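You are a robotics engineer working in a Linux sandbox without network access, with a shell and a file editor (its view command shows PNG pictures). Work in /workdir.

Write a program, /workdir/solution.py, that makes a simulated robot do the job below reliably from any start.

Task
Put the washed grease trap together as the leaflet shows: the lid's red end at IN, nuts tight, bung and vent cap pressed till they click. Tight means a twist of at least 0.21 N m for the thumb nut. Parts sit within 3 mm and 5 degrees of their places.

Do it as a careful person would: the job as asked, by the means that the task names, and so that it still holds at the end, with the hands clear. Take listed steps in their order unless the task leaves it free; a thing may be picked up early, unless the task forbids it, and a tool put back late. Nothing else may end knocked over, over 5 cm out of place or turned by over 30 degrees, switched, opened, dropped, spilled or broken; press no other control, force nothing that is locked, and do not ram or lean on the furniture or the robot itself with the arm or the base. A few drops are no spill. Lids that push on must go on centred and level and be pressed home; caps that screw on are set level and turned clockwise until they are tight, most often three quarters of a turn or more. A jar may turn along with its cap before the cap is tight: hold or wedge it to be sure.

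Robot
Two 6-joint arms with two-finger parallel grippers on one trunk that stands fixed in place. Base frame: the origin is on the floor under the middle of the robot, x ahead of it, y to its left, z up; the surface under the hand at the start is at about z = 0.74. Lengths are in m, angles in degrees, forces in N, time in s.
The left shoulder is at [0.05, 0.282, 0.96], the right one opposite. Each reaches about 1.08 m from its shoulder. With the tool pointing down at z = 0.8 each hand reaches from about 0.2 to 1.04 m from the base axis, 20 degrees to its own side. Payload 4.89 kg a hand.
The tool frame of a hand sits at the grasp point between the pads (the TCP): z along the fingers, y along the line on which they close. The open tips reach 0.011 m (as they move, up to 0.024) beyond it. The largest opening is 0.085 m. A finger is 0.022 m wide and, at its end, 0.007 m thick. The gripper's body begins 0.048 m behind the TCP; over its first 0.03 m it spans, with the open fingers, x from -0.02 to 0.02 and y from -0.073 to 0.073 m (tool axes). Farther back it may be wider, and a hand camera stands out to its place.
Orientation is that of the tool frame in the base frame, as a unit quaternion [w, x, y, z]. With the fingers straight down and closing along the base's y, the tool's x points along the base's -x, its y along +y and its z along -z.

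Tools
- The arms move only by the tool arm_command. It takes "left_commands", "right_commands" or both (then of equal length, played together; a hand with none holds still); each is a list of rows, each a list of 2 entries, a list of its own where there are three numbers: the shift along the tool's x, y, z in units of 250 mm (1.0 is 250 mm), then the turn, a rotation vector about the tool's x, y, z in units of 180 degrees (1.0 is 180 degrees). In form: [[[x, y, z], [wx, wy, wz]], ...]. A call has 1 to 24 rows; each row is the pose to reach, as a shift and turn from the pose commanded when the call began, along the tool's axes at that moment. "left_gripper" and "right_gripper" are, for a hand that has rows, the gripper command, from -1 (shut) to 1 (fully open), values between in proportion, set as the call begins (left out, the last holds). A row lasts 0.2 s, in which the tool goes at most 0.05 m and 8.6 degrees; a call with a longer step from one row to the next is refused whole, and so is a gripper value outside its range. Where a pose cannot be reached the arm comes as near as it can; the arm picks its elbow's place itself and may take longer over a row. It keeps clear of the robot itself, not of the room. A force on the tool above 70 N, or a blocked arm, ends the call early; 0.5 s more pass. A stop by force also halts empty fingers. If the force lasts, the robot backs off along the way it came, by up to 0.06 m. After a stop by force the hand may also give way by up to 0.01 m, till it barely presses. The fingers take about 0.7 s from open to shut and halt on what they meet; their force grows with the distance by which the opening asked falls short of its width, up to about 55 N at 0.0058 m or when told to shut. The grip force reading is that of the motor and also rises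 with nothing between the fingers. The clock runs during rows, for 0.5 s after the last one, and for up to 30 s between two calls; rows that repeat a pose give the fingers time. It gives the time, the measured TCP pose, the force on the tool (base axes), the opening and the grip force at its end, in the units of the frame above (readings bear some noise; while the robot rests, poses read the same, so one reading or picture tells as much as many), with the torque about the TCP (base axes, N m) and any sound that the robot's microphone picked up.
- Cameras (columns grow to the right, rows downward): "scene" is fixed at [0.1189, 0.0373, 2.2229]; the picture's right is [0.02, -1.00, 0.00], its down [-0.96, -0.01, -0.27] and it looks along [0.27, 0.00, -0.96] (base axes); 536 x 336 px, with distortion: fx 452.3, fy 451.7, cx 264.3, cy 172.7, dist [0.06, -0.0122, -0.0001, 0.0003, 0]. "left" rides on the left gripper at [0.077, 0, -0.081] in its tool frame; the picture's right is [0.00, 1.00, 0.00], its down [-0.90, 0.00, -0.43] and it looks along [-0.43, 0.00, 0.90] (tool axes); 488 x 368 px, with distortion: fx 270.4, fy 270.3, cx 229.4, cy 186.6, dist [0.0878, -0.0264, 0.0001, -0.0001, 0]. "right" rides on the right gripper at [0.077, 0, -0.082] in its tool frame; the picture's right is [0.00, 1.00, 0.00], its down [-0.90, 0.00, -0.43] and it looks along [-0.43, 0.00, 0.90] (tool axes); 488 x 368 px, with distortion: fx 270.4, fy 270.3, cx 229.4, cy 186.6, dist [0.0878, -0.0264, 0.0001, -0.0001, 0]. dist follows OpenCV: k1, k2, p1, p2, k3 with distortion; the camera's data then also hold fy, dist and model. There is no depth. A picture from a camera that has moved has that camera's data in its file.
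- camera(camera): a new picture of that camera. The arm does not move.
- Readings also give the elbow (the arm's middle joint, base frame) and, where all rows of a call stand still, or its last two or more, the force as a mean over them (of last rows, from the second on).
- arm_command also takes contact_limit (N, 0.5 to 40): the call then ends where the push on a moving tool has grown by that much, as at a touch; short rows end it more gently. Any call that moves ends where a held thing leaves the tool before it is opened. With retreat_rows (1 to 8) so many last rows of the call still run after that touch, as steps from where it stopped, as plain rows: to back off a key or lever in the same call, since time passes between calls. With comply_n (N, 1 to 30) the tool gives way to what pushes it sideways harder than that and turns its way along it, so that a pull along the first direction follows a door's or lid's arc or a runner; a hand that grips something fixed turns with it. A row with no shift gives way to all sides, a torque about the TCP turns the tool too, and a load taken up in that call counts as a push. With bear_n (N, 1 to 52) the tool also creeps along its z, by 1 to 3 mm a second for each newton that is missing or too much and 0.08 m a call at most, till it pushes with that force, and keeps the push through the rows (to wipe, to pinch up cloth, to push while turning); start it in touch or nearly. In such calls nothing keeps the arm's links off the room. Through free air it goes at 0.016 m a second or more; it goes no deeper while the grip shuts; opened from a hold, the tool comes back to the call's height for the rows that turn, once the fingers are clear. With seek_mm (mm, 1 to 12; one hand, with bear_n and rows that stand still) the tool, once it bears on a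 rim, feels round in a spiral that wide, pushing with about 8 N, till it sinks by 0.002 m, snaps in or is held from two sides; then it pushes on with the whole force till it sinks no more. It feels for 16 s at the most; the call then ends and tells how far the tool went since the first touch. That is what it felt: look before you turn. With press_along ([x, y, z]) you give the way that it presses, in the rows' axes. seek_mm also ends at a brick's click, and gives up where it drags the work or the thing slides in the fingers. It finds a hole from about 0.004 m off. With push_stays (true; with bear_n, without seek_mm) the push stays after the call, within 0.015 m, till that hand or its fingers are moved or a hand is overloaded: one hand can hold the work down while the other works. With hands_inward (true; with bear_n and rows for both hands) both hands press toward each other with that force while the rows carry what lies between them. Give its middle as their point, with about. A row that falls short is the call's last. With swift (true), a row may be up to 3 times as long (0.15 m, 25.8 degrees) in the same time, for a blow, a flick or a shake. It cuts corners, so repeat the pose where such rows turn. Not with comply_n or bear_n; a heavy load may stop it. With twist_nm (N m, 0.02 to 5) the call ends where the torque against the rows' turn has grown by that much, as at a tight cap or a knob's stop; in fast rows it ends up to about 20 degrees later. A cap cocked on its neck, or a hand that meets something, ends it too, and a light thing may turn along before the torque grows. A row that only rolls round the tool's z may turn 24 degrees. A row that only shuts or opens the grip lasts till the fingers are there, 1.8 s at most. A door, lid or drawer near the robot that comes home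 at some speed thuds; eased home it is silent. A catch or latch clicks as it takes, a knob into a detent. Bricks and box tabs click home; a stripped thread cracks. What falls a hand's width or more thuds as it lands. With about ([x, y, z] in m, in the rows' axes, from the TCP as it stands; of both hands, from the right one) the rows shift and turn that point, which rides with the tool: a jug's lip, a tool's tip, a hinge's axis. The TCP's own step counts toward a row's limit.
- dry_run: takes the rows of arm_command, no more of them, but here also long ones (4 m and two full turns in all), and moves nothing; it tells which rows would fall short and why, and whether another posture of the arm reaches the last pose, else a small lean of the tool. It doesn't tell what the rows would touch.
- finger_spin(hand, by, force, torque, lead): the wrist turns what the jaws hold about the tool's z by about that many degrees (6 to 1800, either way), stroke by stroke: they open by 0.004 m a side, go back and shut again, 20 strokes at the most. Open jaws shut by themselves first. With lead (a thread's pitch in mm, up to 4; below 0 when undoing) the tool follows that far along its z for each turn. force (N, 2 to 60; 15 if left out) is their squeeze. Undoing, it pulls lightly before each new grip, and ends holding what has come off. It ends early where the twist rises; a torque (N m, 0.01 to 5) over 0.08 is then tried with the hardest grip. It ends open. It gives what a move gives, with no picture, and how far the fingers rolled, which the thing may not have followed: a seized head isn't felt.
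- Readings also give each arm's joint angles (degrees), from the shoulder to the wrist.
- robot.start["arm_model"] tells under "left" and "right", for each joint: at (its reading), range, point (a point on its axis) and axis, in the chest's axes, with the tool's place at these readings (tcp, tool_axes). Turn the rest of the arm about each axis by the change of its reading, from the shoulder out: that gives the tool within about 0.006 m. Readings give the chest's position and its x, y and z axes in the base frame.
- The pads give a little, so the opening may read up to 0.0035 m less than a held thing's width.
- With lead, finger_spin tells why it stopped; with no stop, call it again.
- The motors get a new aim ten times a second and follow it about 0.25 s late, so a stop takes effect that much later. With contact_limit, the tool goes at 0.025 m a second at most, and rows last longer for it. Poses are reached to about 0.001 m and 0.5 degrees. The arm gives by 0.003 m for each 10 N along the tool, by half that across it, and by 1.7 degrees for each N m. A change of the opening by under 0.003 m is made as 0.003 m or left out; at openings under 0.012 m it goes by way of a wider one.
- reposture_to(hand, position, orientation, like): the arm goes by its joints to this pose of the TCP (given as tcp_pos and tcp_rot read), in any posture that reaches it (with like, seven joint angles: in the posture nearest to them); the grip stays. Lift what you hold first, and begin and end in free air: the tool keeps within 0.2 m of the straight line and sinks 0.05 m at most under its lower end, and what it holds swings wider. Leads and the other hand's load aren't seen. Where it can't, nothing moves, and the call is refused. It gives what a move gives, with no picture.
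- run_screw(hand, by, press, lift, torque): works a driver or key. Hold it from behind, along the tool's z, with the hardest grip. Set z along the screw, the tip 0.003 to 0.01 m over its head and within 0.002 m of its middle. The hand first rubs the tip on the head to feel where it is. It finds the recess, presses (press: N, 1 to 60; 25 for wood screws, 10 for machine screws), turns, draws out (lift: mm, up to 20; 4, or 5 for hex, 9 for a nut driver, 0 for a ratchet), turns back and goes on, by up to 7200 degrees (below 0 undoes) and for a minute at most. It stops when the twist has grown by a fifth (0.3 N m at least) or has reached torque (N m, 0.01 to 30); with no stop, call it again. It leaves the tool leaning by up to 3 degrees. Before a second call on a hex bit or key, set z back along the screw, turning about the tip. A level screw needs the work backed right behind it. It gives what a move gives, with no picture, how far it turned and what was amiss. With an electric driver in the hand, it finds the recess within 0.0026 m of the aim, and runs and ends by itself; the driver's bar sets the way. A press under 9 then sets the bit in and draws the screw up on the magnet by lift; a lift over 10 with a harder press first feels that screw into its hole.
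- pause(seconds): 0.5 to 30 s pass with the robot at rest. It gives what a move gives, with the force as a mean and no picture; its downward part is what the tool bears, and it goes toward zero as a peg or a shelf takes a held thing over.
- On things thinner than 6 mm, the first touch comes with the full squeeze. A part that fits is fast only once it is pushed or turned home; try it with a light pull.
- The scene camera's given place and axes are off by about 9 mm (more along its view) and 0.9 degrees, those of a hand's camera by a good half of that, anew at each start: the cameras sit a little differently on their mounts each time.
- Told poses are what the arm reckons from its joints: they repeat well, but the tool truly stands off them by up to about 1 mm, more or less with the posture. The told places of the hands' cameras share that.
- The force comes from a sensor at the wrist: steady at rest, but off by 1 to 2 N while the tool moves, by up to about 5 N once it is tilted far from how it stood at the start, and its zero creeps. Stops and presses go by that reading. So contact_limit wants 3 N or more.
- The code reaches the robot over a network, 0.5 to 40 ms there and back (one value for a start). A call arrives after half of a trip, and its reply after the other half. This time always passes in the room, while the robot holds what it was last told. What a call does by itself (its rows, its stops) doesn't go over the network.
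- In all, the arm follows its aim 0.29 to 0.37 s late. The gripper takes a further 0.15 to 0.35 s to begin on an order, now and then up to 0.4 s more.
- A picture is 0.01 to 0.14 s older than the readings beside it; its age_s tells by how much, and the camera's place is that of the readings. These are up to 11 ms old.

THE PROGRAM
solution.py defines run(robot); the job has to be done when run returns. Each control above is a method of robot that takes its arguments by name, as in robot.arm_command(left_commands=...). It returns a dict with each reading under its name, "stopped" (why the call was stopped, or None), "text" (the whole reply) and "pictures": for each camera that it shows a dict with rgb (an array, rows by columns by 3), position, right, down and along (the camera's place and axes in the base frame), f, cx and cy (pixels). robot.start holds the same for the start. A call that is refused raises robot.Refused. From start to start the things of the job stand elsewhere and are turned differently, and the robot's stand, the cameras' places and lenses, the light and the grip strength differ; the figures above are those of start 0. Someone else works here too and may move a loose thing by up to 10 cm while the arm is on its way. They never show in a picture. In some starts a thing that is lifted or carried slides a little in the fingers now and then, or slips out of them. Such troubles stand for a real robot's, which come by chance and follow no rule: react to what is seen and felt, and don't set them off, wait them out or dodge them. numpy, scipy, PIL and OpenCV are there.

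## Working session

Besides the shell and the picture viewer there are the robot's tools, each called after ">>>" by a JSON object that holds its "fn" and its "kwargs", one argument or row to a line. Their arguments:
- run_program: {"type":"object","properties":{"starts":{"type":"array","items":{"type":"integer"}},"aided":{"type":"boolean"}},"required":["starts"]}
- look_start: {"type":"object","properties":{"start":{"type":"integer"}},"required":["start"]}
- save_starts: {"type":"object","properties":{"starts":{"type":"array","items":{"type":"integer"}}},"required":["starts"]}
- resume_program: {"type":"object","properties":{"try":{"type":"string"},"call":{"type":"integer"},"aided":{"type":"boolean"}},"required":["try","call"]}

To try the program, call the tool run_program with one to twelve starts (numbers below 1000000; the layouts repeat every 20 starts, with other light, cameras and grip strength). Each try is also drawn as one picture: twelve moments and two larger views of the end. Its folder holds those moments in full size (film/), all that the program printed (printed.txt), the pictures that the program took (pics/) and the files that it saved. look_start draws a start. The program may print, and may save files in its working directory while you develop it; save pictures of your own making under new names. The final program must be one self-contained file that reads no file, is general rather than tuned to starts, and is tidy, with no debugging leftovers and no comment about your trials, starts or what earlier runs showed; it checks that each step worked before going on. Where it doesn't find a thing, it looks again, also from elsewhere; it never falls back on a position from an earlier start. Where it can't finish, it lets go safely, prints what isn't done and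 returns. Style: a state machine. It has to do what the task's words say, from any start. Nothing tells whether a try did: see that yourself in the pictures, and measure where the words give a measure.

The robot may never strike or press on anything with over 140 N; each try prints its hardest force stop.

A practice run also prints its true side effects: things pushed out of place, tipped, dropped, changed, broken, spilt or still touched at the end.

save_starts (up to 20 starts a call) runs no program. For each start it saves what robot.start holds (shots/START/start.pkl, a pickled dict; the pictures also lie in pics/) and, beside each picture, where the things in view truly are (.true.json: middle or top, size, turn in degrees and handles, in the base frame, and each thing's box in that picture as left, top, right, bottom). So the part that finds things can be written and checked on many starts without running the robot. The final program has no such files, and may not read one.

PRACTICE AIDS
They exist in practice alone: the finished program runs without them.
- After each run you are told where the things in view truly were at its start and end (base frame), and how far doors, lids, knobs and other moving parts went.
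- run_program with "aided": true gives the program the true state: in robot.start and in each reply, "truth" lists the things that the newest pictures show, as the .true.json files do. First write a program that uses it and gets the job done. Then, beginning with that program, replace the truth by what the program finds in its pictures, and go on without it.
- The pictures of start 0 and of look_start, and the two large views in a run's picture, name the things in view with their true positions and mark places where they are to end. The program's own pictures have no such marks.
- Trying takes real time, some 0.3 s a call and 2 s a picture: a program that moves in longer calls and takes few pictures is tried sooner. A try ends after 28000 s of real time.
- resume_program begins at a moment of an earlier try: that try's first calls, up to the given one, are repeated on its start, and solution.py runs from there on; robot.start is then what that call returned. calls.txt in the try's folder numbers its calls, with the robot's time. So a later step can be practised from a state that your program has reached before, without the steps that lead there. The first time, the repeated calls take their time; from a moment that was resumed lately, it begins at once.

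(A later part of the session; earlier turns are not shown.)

```bash
cd /workdir; cat src/10_head.py src/20_view.py src/30_parts.py
```

```text
"""Puts the grease trap together with two arms and their hand cameras.

The job is a state machine whose states follow the leaflet: standpipe, hood, weir, baffles,
basket, lid, thumb nuts, bung and vent cap. Each part is found by its colour and outline,
picked up, measured in the hand, set in by feel and checked before the next one is begun.
Lengths are in metres and angles in degrees unless a name says otherwise.
"""
import enum
import functools
import itertools
from dataclasses import dataclass, replace

import cv2
import numpy as np
from scipy import ndimage
from scipy.optimize import minimize
from scipy.spatial.transform import Rotation

HANDS = ("left", "right")
UP = np.array([0.0, 0.0, 1.0])
TABLE = 0.74


# ---------------------------------------------------------------------------------------------
# Frames
# ---------------------------------------------------------------------------------------------

def rot(axis, degrees):
    return Rotation.from_euler(axis, degrees, degrees=True).as_matrix()


def wrap(degrees):
    return (degrees + 180.0) % 360.0 - 180.0


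def unit(v):
    return v / np.maximum(np.linalg.norm(v, axis=-1, keepdims=True), 1e-12)


class Frame:
    """A rigid placement: origin p and axes R (as columns)."""

    def __init__(self, p=(0.0, 0.0, 0.0), R=None):
        self.p = np.array(p, float)
        self.R = np.eye(3) if R is None else np.array(R, float)

    @classmethod
    def upright(cls, p, yaw=0.0):
        return cls(p, rot("z", yaw))

    def __matmul__(self, other):
        return Frame(self.p + self.R @ other.p, self.R @ other.R)

    def __call__(self, points):
        return np.asarray(points, float) @ self.R.T + self.p

    def local(self, points):
        return (np.asarray(points, float) - self.p) @ self.R

    def inv(self):
        return Frame(-self.p @ self.R, self.R.T)

    def shifted(self, shift):
        return Frame(self.p + shift, self.R)

    def raised(self, height):
        return self.shifted(height * UP)

    def at_height(self, z):
        return self.raised(z - self.p[2])

    def nudged(self, step):
        """This frame moved by a shift and a rotation vector (radians) along its own axes."""
        return self @ Frame(step[:3], Rotation.from_rotvec(step[3:6]).as_matrix())

    @property
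    def yaw(self):
        return float(np.degrees(np.arctan2(self.R[1, 0] - self.R[0, 1], self.R[0, 0] + self.R[1, 1])))

    @property
    def lean(self):
        return float(np.degrees(np.arccos(np.clip(self.R[2, 2], -1.0, 1.0))))


FINGERS_DOWN = Frame(R=np.diag([-1.0, 1.0, -1.0]))
CAMERA_IN_TOOL = Frame((0.077, 0.0, -0.0815), rot("y", -25.5) @ rot("z", 90.0))


def tool_at(p, yaw=0.0, pitch=0.0, roll=0.0):
    """A downward tool at p; a positive pitch swings the fingers away from the camera's side."""
    return Frame(p, rot("z", yaw) @ rot("y", -pitch) @ rot("x", roll)) @ FINGERS_DOWN


def tool_angles(tool):
    """Yaw, pitch and roll of a tool frame, as tool_at takes them."""
    yaw, pitch, roll = Rotation.from_matrix(tool.R @ FINGERS_DOWN.R).as_euler("ZYX", degrees=True)
    return np.array([yaw, -pitch, roll])


# ---------------------------------------------------------------------------------------------
# Pictures and outline fitting
# ---------------------------------------------------------------------------------------------

GAMMA = 2.2
ANY = np.zeros(3)
BRIGHTER = np.full(3, 1.0 / 3.0)
BLUER = np.array([-0.6, 0.0, 0.6])
LESS_RED = np.array([-0.7, 0.7, 0.0])
DULLER = np.array([-0.7, 0.0, -0.3])


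def log_colour(light):
    return np.log(255.0 * light ** (1.0 / GAMMA) + 12.0)


def box_corners(x, y, z):
    return np.array(list(itertools.product(x, y, z)), float)


def finger_tip(width):
    """How far the finger tips reach beyond the TCP at this opening."""
    return 0.0245 - 0.0571 + float(np.sqrt(0.0571 ** 2 - (width / 2.0 - 0.0054) ** 2))


def finger_hulls(width):
    """Convex pieces of both fingers and their linkages, in the tool frame."""
    half, tip = width / 2.0, finger_tip(width)
    pad = np.vstack([box_corners((-0.011, 0.011), (half, half + 0.008), (tip - 0.04, tip)),
                     box_corners((-0.011, 0.011), (half + 0.015,), (tip - 0.04, tip - 0.006))])
    linkage = np.vstack([box_corners((-0.014, 0.014), (half, half + 0.034), (tip - 0.046,)),
                         box_corners((-0.014, 0.014), (half, half + 0.016), (tip - 0.037,)),
                         box_corners((-0.02, 0.02), (min(half, 0.012), 0.064 + 0.3 * half), (-0.075,))])
    return [piece * (1.0, side, 1.0) for piece in (pad, linkage) for side in (1.0, -1.0)]


class View:
    """One picture of a hand camera. `mount` is the camera's error, shared by all views of an arm."""

    def __init__(self, picture, mount, tool, width):
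        self.told = self.told_place(picture)
        self.mount, self.tool, self.width = mount, tool, width
        self.focal = np.array([picture["f"], picture.get("fy", picture["f"])])
        self.centre = np.array([picture["cx"], picture["cy"]]) - 0.5
        self.distortion = np.array(picture.get("dist", np.zeros(5)), float)
        self.light = cv2.GaussianBlur((np.asarray(picture["rgb"], np.float32) / 255.0) ** GAMMA, (0, 0), 0.6)
        self.free = np.zeros(self.light.shape[:2], np.uint8)
        self.free[3:-3, 3:-3] = 1
        for piece in finger_hulls(width):
            self.hide(tool(piece), 3 if mount.any() else 22)

    @staticmethod
    def told_place(picture):
        u, _, vt = np.linalg.svd(np.array([picture["right"], picture["down"], picture["along"]]).T)
        return Frame(picture["position"], u @ vt)

    @property
    def camera(self):
        return self.told.nudged(self.mount)

    def project(self, points, camera=None):
        q = (camera or self.camera).local(points)
        depth = np.maximum(q[..., 2], 1e-3)
        x, y = q[..., 0] / depth, q[..., 1] / depth
        r2 = np.minimum(x * x + y * y, 2.2)
        k1, k2, p1, p2, k3 = self.distortion
        gain = 1.0 + r2 * (k1 + r2 * (k2 + r2 * k3))
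        bent = np.stack([x * (gain + 2.0 * p1 * y + 2.0 * p2 * x) + p2 * r2,
                         y * (gain + 2.0 * p2 * x + 2.0 * p1 * y) + p1 * r2], axis=-1)
        return np.clip(bent * self.focal + self.centre, -5000.0, 5000.0)

    def hide(self, corners, margin=3):
        """Takes the picture of a convex body out of the pixels that count."""
        pairs = np.array(list(itertools.combinations(range(len(corners)), 2)))
        shares = np.linspace(0.0, 1.0, 5)[:, None, None]
        points = (corners[pairs[:, 0]] * shares + corners[pairs[:, 1]] * (1.0 - shares)).reshape(-1, 3)
        points = points[self.camera.local(points)[:, 2] > 0.01]
        if len(points) > 2:
            hull = cv2.convexHull(np.round(self.project(points)).astype(np.int32))
            cv2.fillConvexPoly(self.free, hull, 0)
            cv2.polylines(self.free, [hull], True, 0, 2 * margin)

    @staticmethod
    def lookup(image, pixels, interpolation=cv2.INTER_LINEAR):
        flat = pixels.reshape(-1, 2).astype(np.float32)
        padded = np.pad(flat, ((0, -len(flat) % 256 + 256), (0, 0))).reshape(-1, 256, 2)
        values = cv2.remap(image, padded, None, interpolation)
        return values.reshape((-1,) + image.shape[2:])[:len(flat)].reshape(pixels.shape[:-1] + image.shape[2:])

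    def open_at(self, pixels):
        return self.lookup(self.free, pixels, cv2.INTER_NEAREST) > 0

    def colours(self, points):
        """The logarithmic colours at these points, and which of them are in sight."""
        pixels = self.project(points)
        return log_colour(self.lookup(self.light, pixels)), self.open_at(pixels)


@dataclass
class Outline:
    """Sample points on the edges of a body, with the edges' direction and the way out of the face.

    `key` tells how the colour changes outward across the edge; it is zero where any change will do.
    """
    points: np.ndarray
    along: np.ndarray
    outward: np.ndarray
    key: np.ndarray

    def __add__(self, other):
        return Outline(*(np.concatenate([a, b]) for a, b in zip(vars(self).values(), vars(other).values())))

    def __getitem__(self, keep):
        return Outline(*(a[keep] for a in vars(self).values()))

    def facing(self, eye):
        """Which samples belong to a wall that the eye sees from outside."""
        return ((eye - self.points) * self.outward).sum(axis=1) > 0.0

    def placed(self, frame):
        return Outline(frame(self.points), self.along @ frame.R.T, self.outward @ frame.R.T, self.key)


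def joined(outlines):
    return sum(outlines[1:], outlines[0])


def line(start, end, outward, key=ANY, step=0.004):
    start, end = np.array(start, float), np.array(end, float)
    count = max(2, round(np.linalg.norm(end - start) / step))
    shares = (np.arange(count)[:, None] + 0.5) / count
    return Outline(start + shares * (end - start), np.tile(unit(end - start), (count, 1)),
                   np.tile(np.array(outward, float), (count, 1)), np.tile(key, (count, 1)))


def rectangle(centre, half_x, half_y, key=ANY, step=0.004, corner=0.002):
    centre = np.array(centre, float)
    sides = []
    for out, depth, reach in (((1, 0, 0), half_x, half_y), ((0, 1, 0), half_y, half_x)):
        for way in (np.array(out, float), -np.array(out, float)):
            span = np.cross(UP, way) * (reach - corner)
            sides.append(line(centre + way * depth - span, centre + way * depth + span, way, key, step))
    return joined(sides)


def circle(centre, radius, key=ANY, count=40):
    angles = np.arange(count) * 2.0 * np.pi / count
    outward = np.stack([np.cos(angles), np.sin(angles), np.zeros(count)], axis=1)
    return Outline(np.array(centre) + radius * outward, np.cross(UP, outward), outward, np.tile(key, (count, 1)))


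def flanks(eye, radius, low, high, centre=(0.0, 0.0), key=ANY, step=0.003):
    """The two straight edges that an upright cylinder shows to the eye; none when seen from above."""
    axis = np.array([centre[0], centre[1], 0.0])
    toward = (eye - axis) * (1.0, 1.0, 0.0)
    share = radius / max(np.linalg.norm(toward), 1e-6)
    sides = []
    for side in (1.0, -1.0):
        out = unit(toward) * min(share, 1.0) + side * np.cross(UP, unit(toward)) * np.sqrt(max(1.0 - share ** 2, 0.0))
        sides.append(line(axis + radius * out + low * UP, axis + radius * out + high * UP, out, key, step))
    both = joined(sides)
    return both[np.full(len(both.key), share < 0.7)]


@dataclass
class Match:
    """Where the edges of an outline were found in one view."""
    view: View
    points: np.ndarray
    normals: np.ndarray
    found: np.ndarray
    weights: np.ndarray

    def misses(self, frame, camera=None):
        return ((self.view.project(frame(self.points), camera) - self.found) * self.normals).sum(axis=1)


def edge_pixels(view, outline):
    """Pixels of an outline given in the base frame, with the picture's normals pointing outward."""
    pixels = view.project(outline.points)
    along = unit(view.project(outline.points + 1e-4 * outline.along) - pixels)
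    normals = along[..., ::-1] * (1.0, -1.0)
    outward = view.project(outline.points + 1e-4 * outline.outward) - pixels
    return pixels, normals * np.where((normals * outward).sum(axis=-1, keepdims=True) < 0.0, -1.0, 1.0)


def contrast(change, key):
    """How strongly the logarithm of the colour changes in the way that the key asks for."""
    return np.where(key.any(axis=-1), (change * key).sum(axis=-1), np.sqrt((change ** 2).mean(axis=-1)))


def match(view, shape, frame, reach):
    """Looks for each edge sample within `reach` pixels across the edge."""
    outline = shape(frame.local(view.camera.p))
    pixels, normals = edge_pixels(view, outline.placed(frame))
    seen = view.open_at(pixels) & view.open_at(pixels + 2.0 * normals) & view.open_at(pixels - 2.0 * normals)
    outline, pixels, normals = outline[seen], pixels[seen], normals[seen]
    offsets = np.arange(-reach - 2.75, reach + 2.8, 0.5)
    spots = pixels[:, None] + offsets[:, None] * normals[:, None]
    sideways = normals[:, None, ::-1] * (1.0, -1.0)
    light = sum(view.lookup(view.light, spots + k * sideways) for k in (-1.4, 0.0, 1.4)) / 3.0
    tone = log_colour(light)
    offsets, rise = offsets[:-3] + 0.75, light[:, 3:] - light[:, :-3]
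    strength = np.maximum(contrast(tone[:, 3:] - tone[:, :-3], outline.key[:, None]), 0.0)
    peak = (strength == ndimage.maximum_filter1d(strength, 3, axis=1)) & view.open_at(spots[:, 1:-2])
    merit = peak * np.sqrt(strength) * np.exp(-0.5 * (offsets / (0.8 * reach)) ** 2) * (np.abs(offsets) <= reach)
    row, chosen = np.arange(len(pixels)), np.clip(merit.argmax(axis=1), 3, len(offsets) - 4)
    weights = np.clip((strength[row, chosen] - 0.02) / 0.05, 0.0, 1.0) * (merit[row, chosen] > 0.0)
    slope = (rise * rise[row, chosen][:, None]).sum(axis=-1)
    best = np.where(np.abs(np.arange(len(offsets)) - chosen[:, None]) <= 2, slope, -1.0).argmax(axis=1)
    before, at, after = slope[row, best - 1], slope[row, best], slope[row, best + 1]
    offset = offsets[best] + 0.25 * np.clip((after - before) / np.maximum(2.0 * at - before - after, 1e-12), -1.0, 1.0)
    return Match(view, outline.points, normals, pixels + offset[:, None] * normals, weights)


@dataclass
class Fit:
    """A body's fitted frame; `score` is the share of its visible edge samples that lie on an edge."""
    frame: Frame
    score: float
    count: int


def leeway(x=0.0, y=0.0, z=0.0, roll=0.0, pitch=0.0, yaw=0.0):
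    """How far a fit may take a frame from where it begins, along and about its own axes."""
    return np.array([x, y, z, *np.radians([roll, pitch, yaw])])


def fit(views, shape, frame, freedom, reaches=(8, 5, 3, 2, 2), mount_freedom=None):
    """Fits a shape to the views' edges. With `mount_freedom` the camera's mount error is fitted too."""
    free = freedom > 0.0
    scale = freedom[free] if mount_freedom is None else np.r_[freedom[free], mount_freedom]
    values = np.zeros(len(scale))
    if mount_freedom is not None:
        values[-6:] = views[0].mount / mount_freedom

    def placed(values):
        step = np.zeros(6)
        step[free] = (values * scale)[:free.sum()]
        return frame.nudged(step)

    def misses(values, matches):
        body = placed(values)
        return np.concatenate([m.misses(body, None if mount_freedom is None
                                        else m.view.told.nudged(values[-6:] * mount_freedom)) for m in matches])

    for reach in reaches:
        matches = [match(view, shape, placed(values), reach) for view in views]
        weights = np.concatenate([m.weights for m in matches])
        if weights.sum() < 6.0:
            return Fit(frame, 0.0, len(weights))
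        now = misses(values, matches)
        jacobian = np.stack([(misses(values + 1e-3 * e, matches) - now) / 1e-3 for e in np.eye(len(values))], axis=1)
        step = np.zeros(len(values))
        for width in np.geomspace(reach, 0.2 * reach, 8):
            trust = weights / (1.0 + ((now + jacobian @ step) / width) ** 2) ** 2 / (0.4 * reach) ** 2
            step = -np.linalg.solve((jacobian.T * trust) @ jacobian + np.eye(len(values)),
                                    (jacobian.T * trust) @ now + values)
        values = values + step
        if mount_freedom is not None:
            views[0].mount[:] = values[-6:] * mount_freedom
    on_edge = weights * (np.abs(misses(values, matches)) < 1.0)
    return Fit(placed(values), float(on_edge.mean()), len(weights))


# ---------------------------------------------------------------------------------------------
# The parts
#
# Each part's frame lies under its middle. Plates and basket have their long side along y; tank
# and lid have x pointing from IN to OUT. An outline function gives the edges that an eye at the
# given point sees, and a stencil lists (tone, weight, points) that mark the part in a picture.
# ---------------------------------------------------------------------------------------------

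RIM_TOP, LID_SEAT, LID_TOP, STUD_TOP = 0.1425, 0.1405, 0.0037, 0.158
STUDS = ((0.11, 0.094), (-0.11, -0.094), (-0.11, 0.094), (0.11, -0.094))
PLATE_HALF, PLATE_TOP, WEIR_TAB, WEIR_SHOULDER = 0.0804, 0.130, 0.0178, 0.0803


def far_side(outline, eye):
    return outline[~outline.facing(eye)]


def near_side(outline, eye):
    return outline[outline.facing(eye)]


def gasket_outline(eye):
    edges = rectangle((0.0, 0.0, RIM_TOP), 0.1536, 0.1018, BRIGHTER, 0.006)
    edges.points[edges.facing(eye), 2] -= 0.001
    return edges


def seen_through_rim(outline, eye):
    """The part of an outline inside the tank that its walls leave in sight."""
    rise = (RIM_TOP - outline.points[:, 2:]) / (eye[2] - outline.points[:, 2:])
    crossing = outline.points + (eye - outline.points) * rise
    return outline[(np.abs(crossing[:, :2]) < (0.134, 0.079)).all(axis=1) | (rise[:, 0] < 0.0)]


def stub_outline(eye):
    return seen_through_rim(circle((0.095, 0.0, 0.0553), 0.0107, BRIGHTER, 24), eye)


def empty_tank_outline(eye):
    return gasket_outline(eye) + stub_outline(eye)


def lid_outline(eye):
    return joined([rectangle((0.0, 0.0, LID_TOP), 0.1548, 0.103, ANY, 0.008),
                   circle((-0.1, 0.0, LID_TOP), 0.0186, count=20),
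                   rectangle((-0.0654, -0.0602, LID_TOP), 0.0172, 0.014, LESS_RED),
                   rectangle((0.0654, -0.0602, LID_TOP), 0.0172, 0.014, -BLUER)])


def pipe_outline(eye):
    return (circle((0.0, 0.0, 0.064), 0.0198, -BRIGHTER) + circle((0.0, 0.0, 0.064), 0.0159, BRIGHTER)
            + flanks(eye, 0.02, 0.004, 0.058))


def hood_outline(eye):
    return (far_side(circle((0.0, 0.0, 0.0458), 0.0249), eye) + near_side(circle((0.0, 0.0, 0.0), 0.0247), eye)
            + flanks(eye, 0.0247, 0.004, 0.04))


def nut_outline(eye):
    return (far_side(circle((0.0, 0.0, 0.016), 0.0129, BLUER), eye) + circle((0.0, 0.0, 0.016), 0.0032, BRIGHTER, 16)
            + near_side(circle((0.0, 0.0, 0.0065), 0.0135, BLUER), eye))


def bung_outline(eye):
    return (far_side(circle((0.0, 0.0, 0.021), 0.023, LESS_RED), eye)
            + near_side(circle((0.0, 0.0, 0.0075), 0.0235, LESS_RED), eye))


def cap_outline(eye):
    return joined([far_side(circle((0.0, 0.0, 0.0222), 0.0128, -BLUER), eye),
                   near_side(circle((0.0, 0.0, 0.0), 0.0125, -BLUER), eye),
                   flanks(eye, 0.0127, 0.003, 0.019, key=-BLUER)])


def ridge(eye, start, end, z, free_ends):
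    """A plate's narrow top face from y = start to y = end. It looks thinner from afar, and from the
    side it is lighter than the plate's mirroring face."""
    half = 0.0015 * (1.0 - min(abs(eye[2] - z), 0.3))
    key = DULLER if abs(eye[0]) > 0.02 else ANY
    sides = [line((side * half, start + 0.002, z), (side * half, end - 0.002, z), (side, 0.0, 0.0), key)
             for side in (1.0, -1.0)]
    return joined(sides + [line((-0.0008, y, z), (0.0008, y, z), (0.0, np.sign(y), 0.0), key, 0.0002)
                           for y in free_ends])


def baffle_outline(eye):
    return ridge(eye, -PLATE_HALF, PLATE_HALF, PLATE_TOP, (-PLATE_HALF, PLATE_HALF))


def weir_outline(eye):
    edges = ridge(eye, -WEIR_TAB, WEIR_TAB, PLATE_TOP, (-WEIR_TAB, WEIR_TAB))
    shoulders = (ridge(eye, WEIR_TAB + 0.006, PLATE_HALF, WEIR_SHOULDER, (PLATE_HALF,))
                 + ridge(eye, -PLATE_HALF, -WEIR_TAB - 0.006, WEIR_SHOULDER, (-PLATE_HALF,)))
    return edges + shoulders


def basket_outline(eye):
    handle = rectangle((0.0, 0.0, 0.0935), 0.00685, 0.0293, LESS_RED, 0.003)
    handle.points[handle.facing(eye), 2] = 0.0832
    return handle + rectangle((0.0, 0.0, 0.0548), 0.0362, 0.0803, DULLER, 0.005, 0.006)


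def ring(radius, z, centre=(0.0, 0.0)):
    return circle((*centre, z), radius, count=12).points


def border(half_x, half_y, z, centre=(0.0, 0.0), step=0.03):
    return rectangle((*centre, z), half_x, half_y, step=step, corner=0.0).points


def stripe(start, end, z):
    return line((0.0, start, z), (0.0, end, z), UP, step=0.005).points


def disc_stencil(tone, radius, z):
    return ((tone, 1.0, np.vstack([ring(0.45 * radius, z), ring(0.75 * radius, z)])),
            (tone, -1.0, ring(1.25 * radius + 0.008, z)))


@dataclass(frozen=True, eq=False)
class Body:
    """A small round part as a solid, to know it again when it has fallen and lies anyhow."""
    tone: str
    pieces: tuple               # convex pieces as (radius, height) from the foot up; the fingers take the first
    bores: tuple                # radius and height of the openings that look dark
    tilts: tuple                # of its axis, in the ways that it can come to rest

    def hulls(self):
        return [np.vstack([circle((0.0, 0.0, z), radius, count=24).points for radius, z in piece])
                for piece in self.pieces]

    @functools.cache
    def lying(self, tilt):
        """Its frame when it rests with its top tilted towards x and its middle over the origin."""
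        points, turn = np.vstack(self.hulls), rot("y", tilt)
        return Frame((-turn[0, 2] * points[:, 2].max() / 2.0, 0.0, -(points @ turn[2]).min()), turn)

    def summit(self, tilt):
        """The middle of what is highest when it rests so."""
        points = self.lying(tilt)(np.vstack(self.hulls))
        return points[points[:, 2] > points[:, 2].max() - 0.001].mean(axis=0)


@dataclass(frozen=True, eq=False)
class Kind:
    """What a kind of part looks like and how it is held."""
    name: str
    outline: object
    stencil: tuple
    size: tuple                 # half length, half width and height
    period: float = 0.0         # the turn after which it looks the same; 0 for round parts
    foot: float = 0.0           # how high over the table it stands while it waits
    grip_height: float = 0.0    # of the TCP over its foot
    grip_width: float = 0.0
    grip_turn: float = 0.0      # of the tool against the part's frame
    opening: float = 0.0        # of the fingers on their way to it
    body: Body = None

    @property
    def release_opening(self):
        return self.grip_width + 0.013


TANK = Kind("tank", gasket_outline,
            (("dark", 1.0, border(0.147, 0.095, RIM_TOP)), ("dark", -0.8, border(0.166, 0.114, RIM_TOP))),
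            (0.155, 0.103, STUD_TOP), period=180.0)
STUD = Kind("stud", None, (), (0.003, 0.003, STUD_TOP))
WALL = Kind("wall", None, (), (0.8, 0.2, 1.2), period=180.0)
LEAFLET = Kind("leaflet", None, (), (0.1, 1.0, 0.28), period=180.0)
RACK = Kind("rack", None, (("yellow", 1.0, np.vstack([ring(r, 0.02) for r in np.arange(0.015, 0.07, 0.008)])),),
            (0.075, 0.075, 0.036))
PIPE = Kind("standpipe", pipe_outline,
            (("light", 1.0, ring(0.018, 0.064)), ("light", -0.6, ring(0.009, 0.064)), ("grey", -0.5, ring(0.036, 0.064))),
            (0.02, 0.02, 0.064), grip_height=0.058, grip_width=0.039, opening=0.06,
            body=Body("grey", (((0.0198, 0.0), (0.0198, 0.064)),), (), (0.0, 90.0)))
HOOD = Kind("hood", hood_outline, disc_stencil("grey", 0.025, 0.047) + (("light", -0.5, ring(0.018, 0.047)),),
            (0.025, 0.025, 0.048), grip_height=0.040, grip_width=0.05, opening=0.07,
            body=Body("dull", (((0.0249, 0.0), (0.0249, 0.045), (0.022, 0.048)),), ((0.0215, 0.0),),
                      (0.0, 90.0, 180.0)))
WEIR = Kind("weir", weir_outline,
            (("ridge", 0.3, stripe(-0.017, 0.017, PLATE_TOP)), ("ridge", 0.35, stripe(0.024, 0.08, WEIR_SHOULDER)),
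             ("ridge", 0.35, stripe(-0.08, -0.024, WEIR_SHOULDER))),
            (0.0015, PLATE_HALF, PLATE_TOP), period=180.0, foot=0.006,
            grip_height=0.122, grip_width=0.003, grip_turn=90.0, opening=0.022)
BAFFLE = replace(WEIR, name="baffle", outline=baffle_outline, stencil=(("ridge", 1.0, stripe(-0.08, 0.08, PLATE_TOP)),))
BASKET = Kind("basket", basket_outline,
              (("red", 1.0, border(0.003, 0.026, 0.092, step=0.008)), ("red", -1.0, border(0.018, 0.042, 0.092, step=0.012)),
               ("grey", 0.3, border(0.03, 0.07, 0.055))),
              (0.0365, 0.0805, 0.095), period=180.0, grip_height=0.094, grip_width=0.014, grip_turn=90.0, opening=0.04)
LID = Kind("lid", lid_outline,
           (("red", 0.35, ring(0.008, LID_TOP, (-0.064, -0.06))), ("blue", 0.35, ring(0.008, LID_TOP, (0.064, -0.06))),
            ("grey", 0.3, border(0.145, 0.093, LID_TOP)), ("grey", -0.3, border(0.168, 0.116, LID_TOP))),
           (0.155, 0.103, 0.049), period=360.0, grip_height=0.046, grip_width=0.016, opening=0.045)
NUT = Kind("thumb nut", nut_outline, disc_stencil("yellow", 0.013, 0.016),
           (0.014, 0.014, 0.016), grip_height=0.027, grip_width=0.027, opening=0.045,
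           body=Body("yellow", (((0.0135, 0.0065), (0.0135, 0.016)), ((0.006, 0.0), (0.006, 0.0065))),
                     ((0.003, 0.0), (0.003, 0.016)), (0.0, 40.0, 90.0, 180.0)))
BUNG = Kind("bung", bung_outline, disc_stencil("red", 0.023, 0.021),
            (0.024, 0.024, 0.021), grip_height=0.031, grip_width=0.047, opening=0.068,
            body=Body("red", (((0.0235, 0.0075), (0.0235, 0.021)), ((0.018, 0.0), (0.018, 0.0075))), (),
                      (0.0, 90.0, 180.0)))
CAP = Kind("vent cap", cap_outline, disc_stencil("blue", 0.0125, 0.024),
           (0.013, 0.013, 0.025), grip_height=0.029, grip_width=0.0255, opening=0.045,
           body=Body("blue", (((0.0128, 0.0), (0.0128, 0.0215), (0.009, 0.025)),), ((0.008, 0.0),),
                     (0.0, 90.0, 180.0)))
```

```bash
cd /workdir; cat src/40_search.py src/50_arm.py
```

```text
# ---------------------------------------------------------------------------------------------
# Searching pictures for parts
# ---------------------------------------------------------------------------------------------

WORK_AREA = np.array([[0.16, -0.50], [0.95, 0.78]])


def ramp(value, low, high):
    return np.clip((value - low) / (high - low), 0.0, 1.0)


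def tone_pictures(view):
    """How far each pixel has each of the tones that stencils ask for, judged against the table's colour."""
    colour = log_colour(view.light)
    sample = colour[view.free > 0][::7]
    blueness = sample[:, 2] - sample[:, 0]
    r, g, b = np.moveaxis(colour - np.median(sample[blueness > 0.6 * np.percentile(blueness, 90)], axis=0), -1, 0)
    red, yellow = ramp(r - g, 0.5, 0.75), ramp(1.5 * g - b - 0.5 * r, 0.25, 0.6)
    grey = ramp(r - b, 0.1, 0.22) * (1.0 - red) * (1.0 - yellow)
    whiteness = np.minimum(r, b + 0.3)
    thin = cv2.morphologyEx(whiteness, cv2.MORPH_TOPHAT, cv2.getStructuringElement(cv2.MORPH_ELLIPSE, (9, 9)))
    return {"red": red, "yellow": yellow, "blue": ramp(b - r, 0.15, 0.35), "grey": grey,
            "table": ramp(-np.abs(r - b), -0.2, -0.12), "dull": ramp(r - b, 0.07, 0.17) * (1.0 - red) * (1.0 - yellow),
            "dark": ramp(-g, 0.15, 0.45) * ramp(r - b, 0.0, 0.15), "light": grey * ramp(r, 0.3, 0.55),
            "ridge": cv2.dilate(ramp(thin, 0.06, 0.2), np.ones((2, 2), np.uint8))}


def inset(polygon, point):
    """How far a point lies within a polygon."""
    return cv2.pointPolygonTest(polygon, (float(point[0]), float(point[1])), True)


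class Search:
    """Slides stencils over a part of the table, on which the views' tones are laid out by height."""

    def __init__(self, views, area=WORK_AREA, pixel=0.003):
        self.views, self.pixel = views, pixel
        self.tones = [tone_pictures(view) for view in views]
        self.x, self.y = np.meshgrid(*(np.arange(low, high, pixel) for low, high in area.T), indexing="ij")
        self.layers = {}

    def layer(self, tone, z):
        if (tone, z) not in self.layers:
            points = np.stack([self.x, self.y, np.full_like(self.x, z)], axis=-1)
            total, count = np.zeros(self.x.shape, np.float32), np.zeros(self.x.shape, np.float32)
            for view, tones in zip(self.views, self.tones):
                pixels = view.project(points)
                seen = view.open_at(pixels)
                total += seen * view.lookup(tones[tone], pixels)
                count += seen
            self.layers[tone, z] = total / np.maximum(count, 1.0)
        return self.layers[tone, z]

    def places(self, kind, least, count=6, level=None, turn=3.0):
        """The best places for this kind of part, as (score, frame), the best first."""
        level = TABLE + kind.foot if level is None else level
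        rows, columns = self.x.shape
        pad = int(0.25 / self.pixel)
        layers = [np.pad(self.layer(tone, round(level + points[0, 2], 4)), pad) for tone, _, points in kind.stencil]
        best, best_yaw = np.zeros((rows, columns), np.float32), np.zeros((rows, columns))
        for yaw in np.arange(0.0, max(kind.period, turn), turn):
            score = np.zeros_like(best)
            for layer, (_, weight, points) in zip(layers, kind.stencil):
                shifts = np.round((points @ rot("z", yaw).T)[:, :2] / self.pixel).astype(int) + pad
                score += weight / len(shifts) * sum(layer[i:i + rows, j:j + columns] for i, j in shifts)
            best_yaw[score > best] = yaw
            best = np.maximum(best, score)
        found = []
        while len(found) < count and best.max() > least:
            cell = np.unravel_index(best.argmax(), best.shape)
            frame = Frame.upright((self.x[cell], self.y[cell], level), best_yaw[cell])
            found.append((float(best[cell]), frame))
            local = frame.local(np.stack([self.x, self.y, self.x], axis=-1))
            best[(np.abs(local[..., :2]) < np.array(kind.size[:2]) + 0.012).all(axis=-1)] = 0.0
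        return found

    def blobs(self, kind, level, count=8):
        """Places where something has the colour and about the size of a small round part."""
        radius, tone = kind.size[0], kind.body.tone
        reach, z = np.hypot(radius, kind.size[2] / 2.0), min(radius, 0.6 * kind.size[2])
        stencil = ((tone, 1.0, np.vstack([ring(0.3 * radius, z), ring(0.6 * radius, z)])), (tone, -1.0, ring(reach + 0.01, z)))
        blob = replace(kind, stencil=stencil, size=(reach, reach, kind.size[2]))
        return [frame for _, frame in self.places(blob, 0.25, count, level)]

    @property
    def bare(self):
        return self.layer("table", TABLE) > 0.7

    def table_top(self):
        """The corners of the table, as far as it lies in the area."""
        labels, _ = ndimage.label(ndimage.binary_opening(self.bare, iterations=3))
        top = labels == np.bincount(labels.ravel(), weights=(labels > 0).ravel()).argmax()
        return cv2.convexHull(np.stack([self.x[top], self.y[top]], axis=1).astype(np.float32))[:, 0]

    def clear_spots(self, middle, count=6):
        """Places with much bare table around them, near the middle and not behind it, as (cost, frame)."""
        room = ndimage.distance_transform_edt(np.pad(self.bare, 1))[1:-1, 1:-1] * self.pixel
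        cost = 200.0 * np.maximum(0.1 - room, 0.0) + 30.0 * np.hypot(self.x - middle[0], self.y - middle[1])
        cost[(room < 0.045) | (self.x > middle[0] + 0.08)] = np.inf
        spots = []
        while len(spots) < count and np.isfinite(cost.min()):
            cell = np.unravel_index(cost.argmin(), cost.shape)
            spots.append((float(cost[cell]), Frame((self.x[cell], self.y[cell], TABLE))))
            cost[np.hypot(self.x - self.x[cell], self.y - self.y[cell]) < 0.09] = np.inf
        return spots


class Cutout:
    """The surroundings of a place in one view, enlarged. `marks` run from -1 to 1 with a part's tone."""
    SIZE = 128

    def __init__(self, view, kind, place):
        middle = place((0.0, 0.0, kind.size[0]))
        span = (max(kind.size) + 0.06) * view.focal[0] / np.linalg.norm(middle - view.camera.p)
        self.view, self.camera, self.body = view, view.camera, kind.body
        self.scale, self.corner = self.SIZE / span, view.project(middle) - span / 2.0
        pixels = self.corner + np.stack(np.meshgrid(*[np.arange(self.SIZE)] * 2), axis=-1) / self.scale
        self.marks = (2.0 * view.lookup(tone_pictures(view)[kind.body.tone], pixels) - 1.0) * view.open_at(pixels)

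    def covered(self, hulls, pose):
        mask = np.zeros(self.marks.shape, np.uint8)
        for hull in hulls:
            pixels = (self.view.project(pose(hull), self.camera) - self.corner) * self.scale
            pixels -= (0.4 * self.scale + 0.5) * unit(pixels - pixels.mean(axis=0))
            cv2.fillConvexPoly(mask, cv2.convexHull(np.round(16.0 * pixels).astype(np.int32)), 1, shift=4)
        return mask > 0

    def merit(self, pose):
        """How well the body's silhouette and its dark openings in this pose agree with the picture."""
        eye, inside = pose.local(self.camera.p), self.covered(self.body.hulls, pose)
        total = self.marks[inside].sum()
        for radius, z in self.body.bores:
            facing = unit(eye - z * UP)[2] * (1.0 if z else -1.0)
            if facing > 0.2:
                pixels = self.view.project(pose([ring(radius - 0.0015, z), ring(radius + 0.0018, z)]), self.camera)
                bore, rim = log_colour(self.view.lookup(self.view.light, pixels)).max(axis=-1)
                total += 0.45 * facing * inside.sum() * (ramp(rim - bore, 0.0, 0.25).mean() - 0.55)
        return total

    def contrast(self, pose):
        inside = self.covered(self.body.hulls, pose)
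        around = ndimage.binary_dilation(inside, iterations=8) & ~inside
        return (self.marks[inside].sum() / max(inside.sum(), 1) - self.marks[around].sum() / max(around.sum(), 1)) / 2.0


def how_it_lies(views, kind, place):
    """Fits a small round part's silhouettes near a place; gives the best fit of all its ways to rest, and the tilt."""
    body, cutouts = kind.body, [Cutout(view, kind, place) for view in views]

    def stand(values):
        return Frame.upright(place((0.001 * values[0], 0.001 * values[1], 0.0)), 3.0 * values[2])

    def misfit(values, tilt):
        return -sum(cutout.merit(stand(values) @ body.lying(tilt)) for cutout in cutouts)

    def settled(values, tilt, stride):
        options = {"initial_simplex": values + stride * np.vstack([np.zeros(3), np.eye(3)]), "maxfev": 60}
        return minimize(misfit, values, (tilt,), "Nelder-Mead", options=options)

    results = []
    for tilt in body.tilts:
        starts = [np.array([0.0, 0.0, heading]) for heading in np.arange(0.0, 120.0, 15.0 if tilt % 180.0 else 120.0)]
        rough = sorted((settled(start, tilt, 6.0) for start in starts), key=lambda result: result.fun)
        results += [(settled(result.x, tilt, 2.0), tilt) for result in rough[:3]]
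    best, tilt = min(results, key=lambda result: result[0].fun)
    score = np.mean([cutout.contrast(stand(best.x) @ body.lying(tilt)) for cutout in cutouts])
    return Fit(stand(best.x), float(score), len(views)), tilt


def settle_on(views, kind, frame, reaches=(8, 5, 3, 2, 2)):
    """Fits a part that stands level, from a place that is right to some millimetres."""
    return fit(views, kind.outline, frame, leeway(0.006, 0.006, yaw=2.0 if kind.period else 0.0), reaches)


# ---------------------------------------------------------------------------------------------
# Arms
# ---------------------------------------------------------------------------------------------

FULL_OPEN = 0.085
ROW_SHIFT, ROW_TURN, ROWS_PER_CALL = 0.045, 8.0, 24
STIFFNESS = 2500.0
PARKING = {"left": tool_at((0.33, 0.33, 1.47), pitch=15.0), "right": tool_at((0.33, -0.33, 1.47), pitch=15.0)}


class Setback(Exception):
    """A step did not go as planned; the state machine decides how to go on."""


class Lost(Setback):
    """The part is neither in the fingers nor at its seat."""


class Chain:
    """The kinematics of one arm, to judge reach before moving."""

    def __init__(self, model, chest):
        used = [i for i, (low, high) in enumerate(model["range"]) if high > low]
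        self.rest = np.array(model["at"])[used]
        self.range = np.array(model["range"])[used]
        self.points = chest(np.array(model["point"])[used])
        self.axes = unit(np.array(model["axis"])[used]) @ chest.R.T
        self.tool = chest @ Frame(model["tcp"], np.array(model["tool_axes"]).T)
        self.base = self.points[0]
        self.offset = float((self.tool.p - self.base) @ self.axes[1])
        self.wrist_length = float((self.tool.p - self.points[4]) @ self.tool.R[:, 2])
        self.rest_heading = self.heading(self.tool)

    def heading(self, tool):
        """The direction in which the arm points from its base when the tool stands so."""
        dx, dy = (tool.p - self.wrist_length * tool.R[:, 2] - self.base)[:2]
        side = np.clip(self.offset / max(np.hypot(dx, dy), 1e-6), -1.0, 1.0)
        return float(np.degrees(np.arctan2(dy, dx) - np.arcsin(side)))

    def forward(self, joints):
        turns = Rotation.from_rotvec(self.axes * np.radians(joints - self.rest)[:, None]).as_matrix()
        link, points, axes = Frame(), [], []
        for turn, point, axis in zip(turns, self.points, self.axes):
            points.append(link(point))
            axes.append(link.R @ axis)
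            link = link @ Frame(point - turn @ point, turn)
        return link @ self.tool, np.array(points), np.array(axes)

    def solve(self, tool):
        """Joint angles for this tool frame in the arm's usual posture, or None."""
        joints = self.rest.copy()
        swing = self.heading(tool) - self.rest_heading
        joints[0] += swing * np.sign(self.axes[0, 2])
        joints[5] += wrap(tool_angles(tool)[0] - tool_angles(self.tool)[0] - swing) * np.sign(self.axes[5, 2])
        for _ in range(25):
            now, points, axes = self.forward(joints)
            error = np.r_[tool.p - now.p, Rotation.from_matrix(tool.R @ now.R.T).as_rotvec()]
            if np.abs(error).max() < 5e-4:
                joints[5] = wrap(joints[5])
                return joints
            jacobian = np.vstack([np.cross(axes, now.p - points).T, axes.T])
            step = np.linalg.solve(jacobian.T @ jacobian + 1e-5 * np.eye(6), jacobian.T @ error)
            joints += np.degrees(step) * min(1.0, 0.5 / np.abs(step).max())
            joints[2] = max(joints[2], self.range[2, 0])
        return None

    def links(self, tool):
        """Points along the middle of the forearm and of the wrist's links, or None out of reach."""
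        joints = self.solve(tool)
        if joints is None:
            return None
        elbow, first, second = self.forward(joints)[1][2:5]
        third = tool.p - self.wrist_length * tool.R[:, 2]
        return np.vstack([np.linspace(elbow, first, 12), np.linspace(first + 0.15 * (first - second), second, 6),
                          np.linspace(second, third, 4)])

    def margin(self, tool):
        """How many degrees the nearest joint is from its end or from a stretched or aligned posture."""
        joints = self.solve(tool)
        if joints is None:
            return -1.0
        to_end = np.minimum(joints - self.range[:, 0], self.range[:, 1] - joints)
        to_end[2] = min(to_end[2], joints[2] - 12.0)
        to_end[4] = min(joints[4] - 25.0, 155.0 - joints[4])
        return float(to_end.min())


class Arm:
    """One arm with its gripper and camera. `tool` is the pose that it was last told to hold."""

    def __init__(self, robot, name, chest):
        self.robot, self.name = robot, name
        self.chain = Chain(robot.start["arm_model"][name], chest)
        self.reading = robot.start
        self.tool = self.measured
        self.camera_in_tool = self.tool.inv() @ View.told_place(robot.start["pictures"][name])
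        self.mount = np.zeros(6)
        self.sounds = ""
        self.holding = False

    @property
    def measured(self):
        w, x, y, z = self.reading[f"{self.name}_tcp_rot"]
        return Frame(self.reading[f"{self.name}_tcp_pos"], Rotation.from_quat([x, y, z, w]).as_matrix())

    @property
    def width(self):
        return self.reading[f"{self.name}_width"]

    @property
    def load(self):
        """The force on the tool and the torque about the TCP."""
        return np.array([self.reading[f"{self.name}_contact_force"], self.reading[f"{self.name}_wrist_torque"]])

    def take_in(self, reading):
        self.reading = reading
        self.sounds += f" {reading.get('heard', '')}"

    def path(self, start, goal, step=ROW_SHIFT, turn=ROW_TURN):
        """Poses along a straight line that turn the way the wrist has room for."""
        ends = []
        for tool in (start, goal):
            angles = tool_angles(tool)
            heading = self.chain.heading(tool)
            angles[0] = heading + wrap(angles[0] - heading)
            ends.append(angles)
        change = ends[1] - ends[0]
        if abs(wrap(change[0])) < 3.0:
            change[0] = wrap(change[0])
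        count = int(np.ceil(max(np.linalg.norm(goal.p - start.p) / step, np.linalg.norm(change) / turn, 1.0)))
        return [tool_at(start.p + (goal.p - start.p) * k / count, *(ends[0] + change * k / count))
                for k in range(1, count + 1)]

    def route(self, goals, step=ROW_SHIFT, turn=ROW_TURN):
        poses = [self.tool]
        for goal in goals:
            poses += self.path(poses[-1], goal, step, turn)
        return poses[1:]

    def rows(self, poses):
        steps = [self.tool.inv() @ pose for pose in poses]
        return [[(step.p / 0.25).tolist(), (Rotation.from_matrix(step.R).as_rotvec() / np.pi).tolist()]
                for step in steps]

    def follow(self, poses, opening=None, lag=0.012, **options):
        """Plays the poses, and tells whether the touch asked for ended them.

        An arm that lags, or that only loses touch with what its finger tips pressed, goes on once.
        """
        if opening is not None:
            options[f"{self.name}_gripper"] = float(np.clip(2.0 * opening / FULL_OPEN - 1.0, -1.0, 1.0))
            self.holding = False
        resumed = False
        while poses:
            part, poses = poses[:ROWS_PER_CALL], poses[ROWS_PER_CALL:]
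            self.take_in(self.robot.arm_command(**{f"{self.name}_commands": self.rows(part)}, **options))
            stop = self.reading["stopped"] or ""
            misses = [np.linalg.norm(self.measured.p - pose.p) for pose in part]
            if not stop and misses[-1] < lag:
                self.tool = part[-1]
                continue
            self.tool = self.measured
            if "as much as was asked" in stop:
                return True
            if "left the tool" in stop and self.holding:
                raise Lost("it slipped out of the fingers")
            if resumed or np.linalg.norm(self.load[0]) > 12.0 or stop and "left the tool" not in stop:
                raise Setback(stop or f"the {self.name} arm fell short of its aim")
            nearest = int(np.argmin(misses))
            poses, resumed = self.route([part[nearest]]) + part[nearest + 1:] + poses, True
        return False

    def move(self, *goals, step=ROW_SHIFT, turn=ROW_TURN, opening=None):
        self.follow(self.route(goals, step, turn), opening)

    def reach(self, *goals, within=0.002, step=ROW_SHIFT, turn=ROW_TURN, opening=None):
        """Moves, comes to rest and makes up for what is missing to the last goal."""
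        goal = goals[-1]
        self.follow(self.route(goals, step, turn) + [goal] * 2, opening)
        for _ in range(3):
            if self.distance_to(goal) < within:
                return
            self.tool = self.measured
            self.follow(self.route([goal]) + [goal] * 2)
        if self.distance_to(goal) > 0.006:
            raise Setback(f"the {self.name} arm can't hold the pose")

    def distance_to(self, goal):
        miss = goal.inv() @ self.measured
        return max(np.linalg.norm(miss.p), 0.15 * Rotation.from_matrix(miss.R).magnitude())

    def feel_down(self, z, limit, step=ROW_SHIFT):
        """Goes straight down to this height of the TCP; tells whether a touch ended it earlier."""
        return self.follow(self.route([self.tool.at_height(z)], step), contact_limit=limit)

    def ease_to(self, goal):
        """Goes slowly through what should be free air, and stops if it is not."""
        if self.distance_to(goal) > 0.002 and all(self.follow(self.route([goal]), contact_limit=6.0) for _ in range(2)):
            raise Setback("the hand met something on its way")

    def descend(self, z):
        self.ease_to(self.tool.at_height(min(z, self.tool.p[2])))

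    def press(self, force, free, lowest):
        """Pushes down by short steps until the load is `force` over `free`, a catch snaps or the TCP is low enough."""
        for _ in range(30):
            missing = force - (self.load - free)[0, 2]
            if missing < 0.5 or self.measured.p[2] < lowest or "snap" in self.sounds:
                return
            self.follow([self.tool.raised(-np.clip(missing / STIFFNESS, 0.0004, 0.003))] * 2, lag=np.inf)

    def back_off(self, gap):
        """Takes the push off what the hand bears on, and rises this far over it."""
        self.move(self.tool.at_height(self.measured.p[2] + gap), step=0.02)

    def set_fingers(self, opening):
        self.follow([self.tool], opening)

    def grasp(self):
        self.set_fingers(0.0)
        self.holding = True

    def rise(self, z, **options):
        if self.tool.p[2] < z:
            self.move(self.tool.at_height(z), **options)

    def spin(self, degrees, torque, lead):
        self.take_in(self.robot.finger_spin(hand=self.name, by=degrees, torque=torque, lead=lead))
        self.tool, self.holding = self.measured, False
        return self.reading["stopped"]

    def can_follow(self, goals):
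        """Asks the robot whether the way through these poses is within reach and clear of itself."""
        poses = self.route(goals, 0.2, 60.0)[:ROWS_PER_CALL]
        answer = self.robot.dry_run(**{f"{self.name}_commands": self.rows(poses)})
        return not any("fall short" in key for key in answer)

    def look(self):
        """A picture from where the hand stands still."""
        picture = self.robot.camera(camera=self.name)["pictures"][self.name]
        return View(picture, self.mount, View.told_place(picture) @ self.camera_in_tool.inv(), self.width)

    def viewpoint(self, target, distance, yaw, pitch=0.0):
        """A tool pose within reach from which the camera sees the target clear of the fingers, or None."""
        sight = rot("y", -13.0)[:, 2]
        heading = self.chain.heading(tool_at(target))
        for lean in range(0, 50, 10):
            tool = tool_at((0.0, 0.0, 0.0), heading + yaw, pitch)
            tool = tool.shifted(-tool(CAMERA_IN_TOOL.p + sight * (distance + 0.002 * lean)))
            tool = Frame(target, rot("z", heading) @ rot("y", -lean) @ rot("z", -heading)) @ tool
            if self.chain.margin(tool) > 8.0:
                return tool
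        return None

    def sightings(self, eye, target):
        """Nearly upright tool frames that have the camera at `eye` and the target in view, clear of the fingers."""
        heading = self.chain.heading(tool_at(eye))
        for yaw, pitch in itertools.product(np.arange(-120.0, 121.0, 30.0), (0.0, 15.0)):
            tool = tool_at(eye, heading + yaw, pitch) @ Frame(-CAMERA_IN_TOOL.p)
            x, y, depth = (tool @ CAMERA_IN_TOOL).local(target)
            if abs(x) < 0.6 * depth and -0.45 * depth < y < -0.02 * depth:
                yield tool
```

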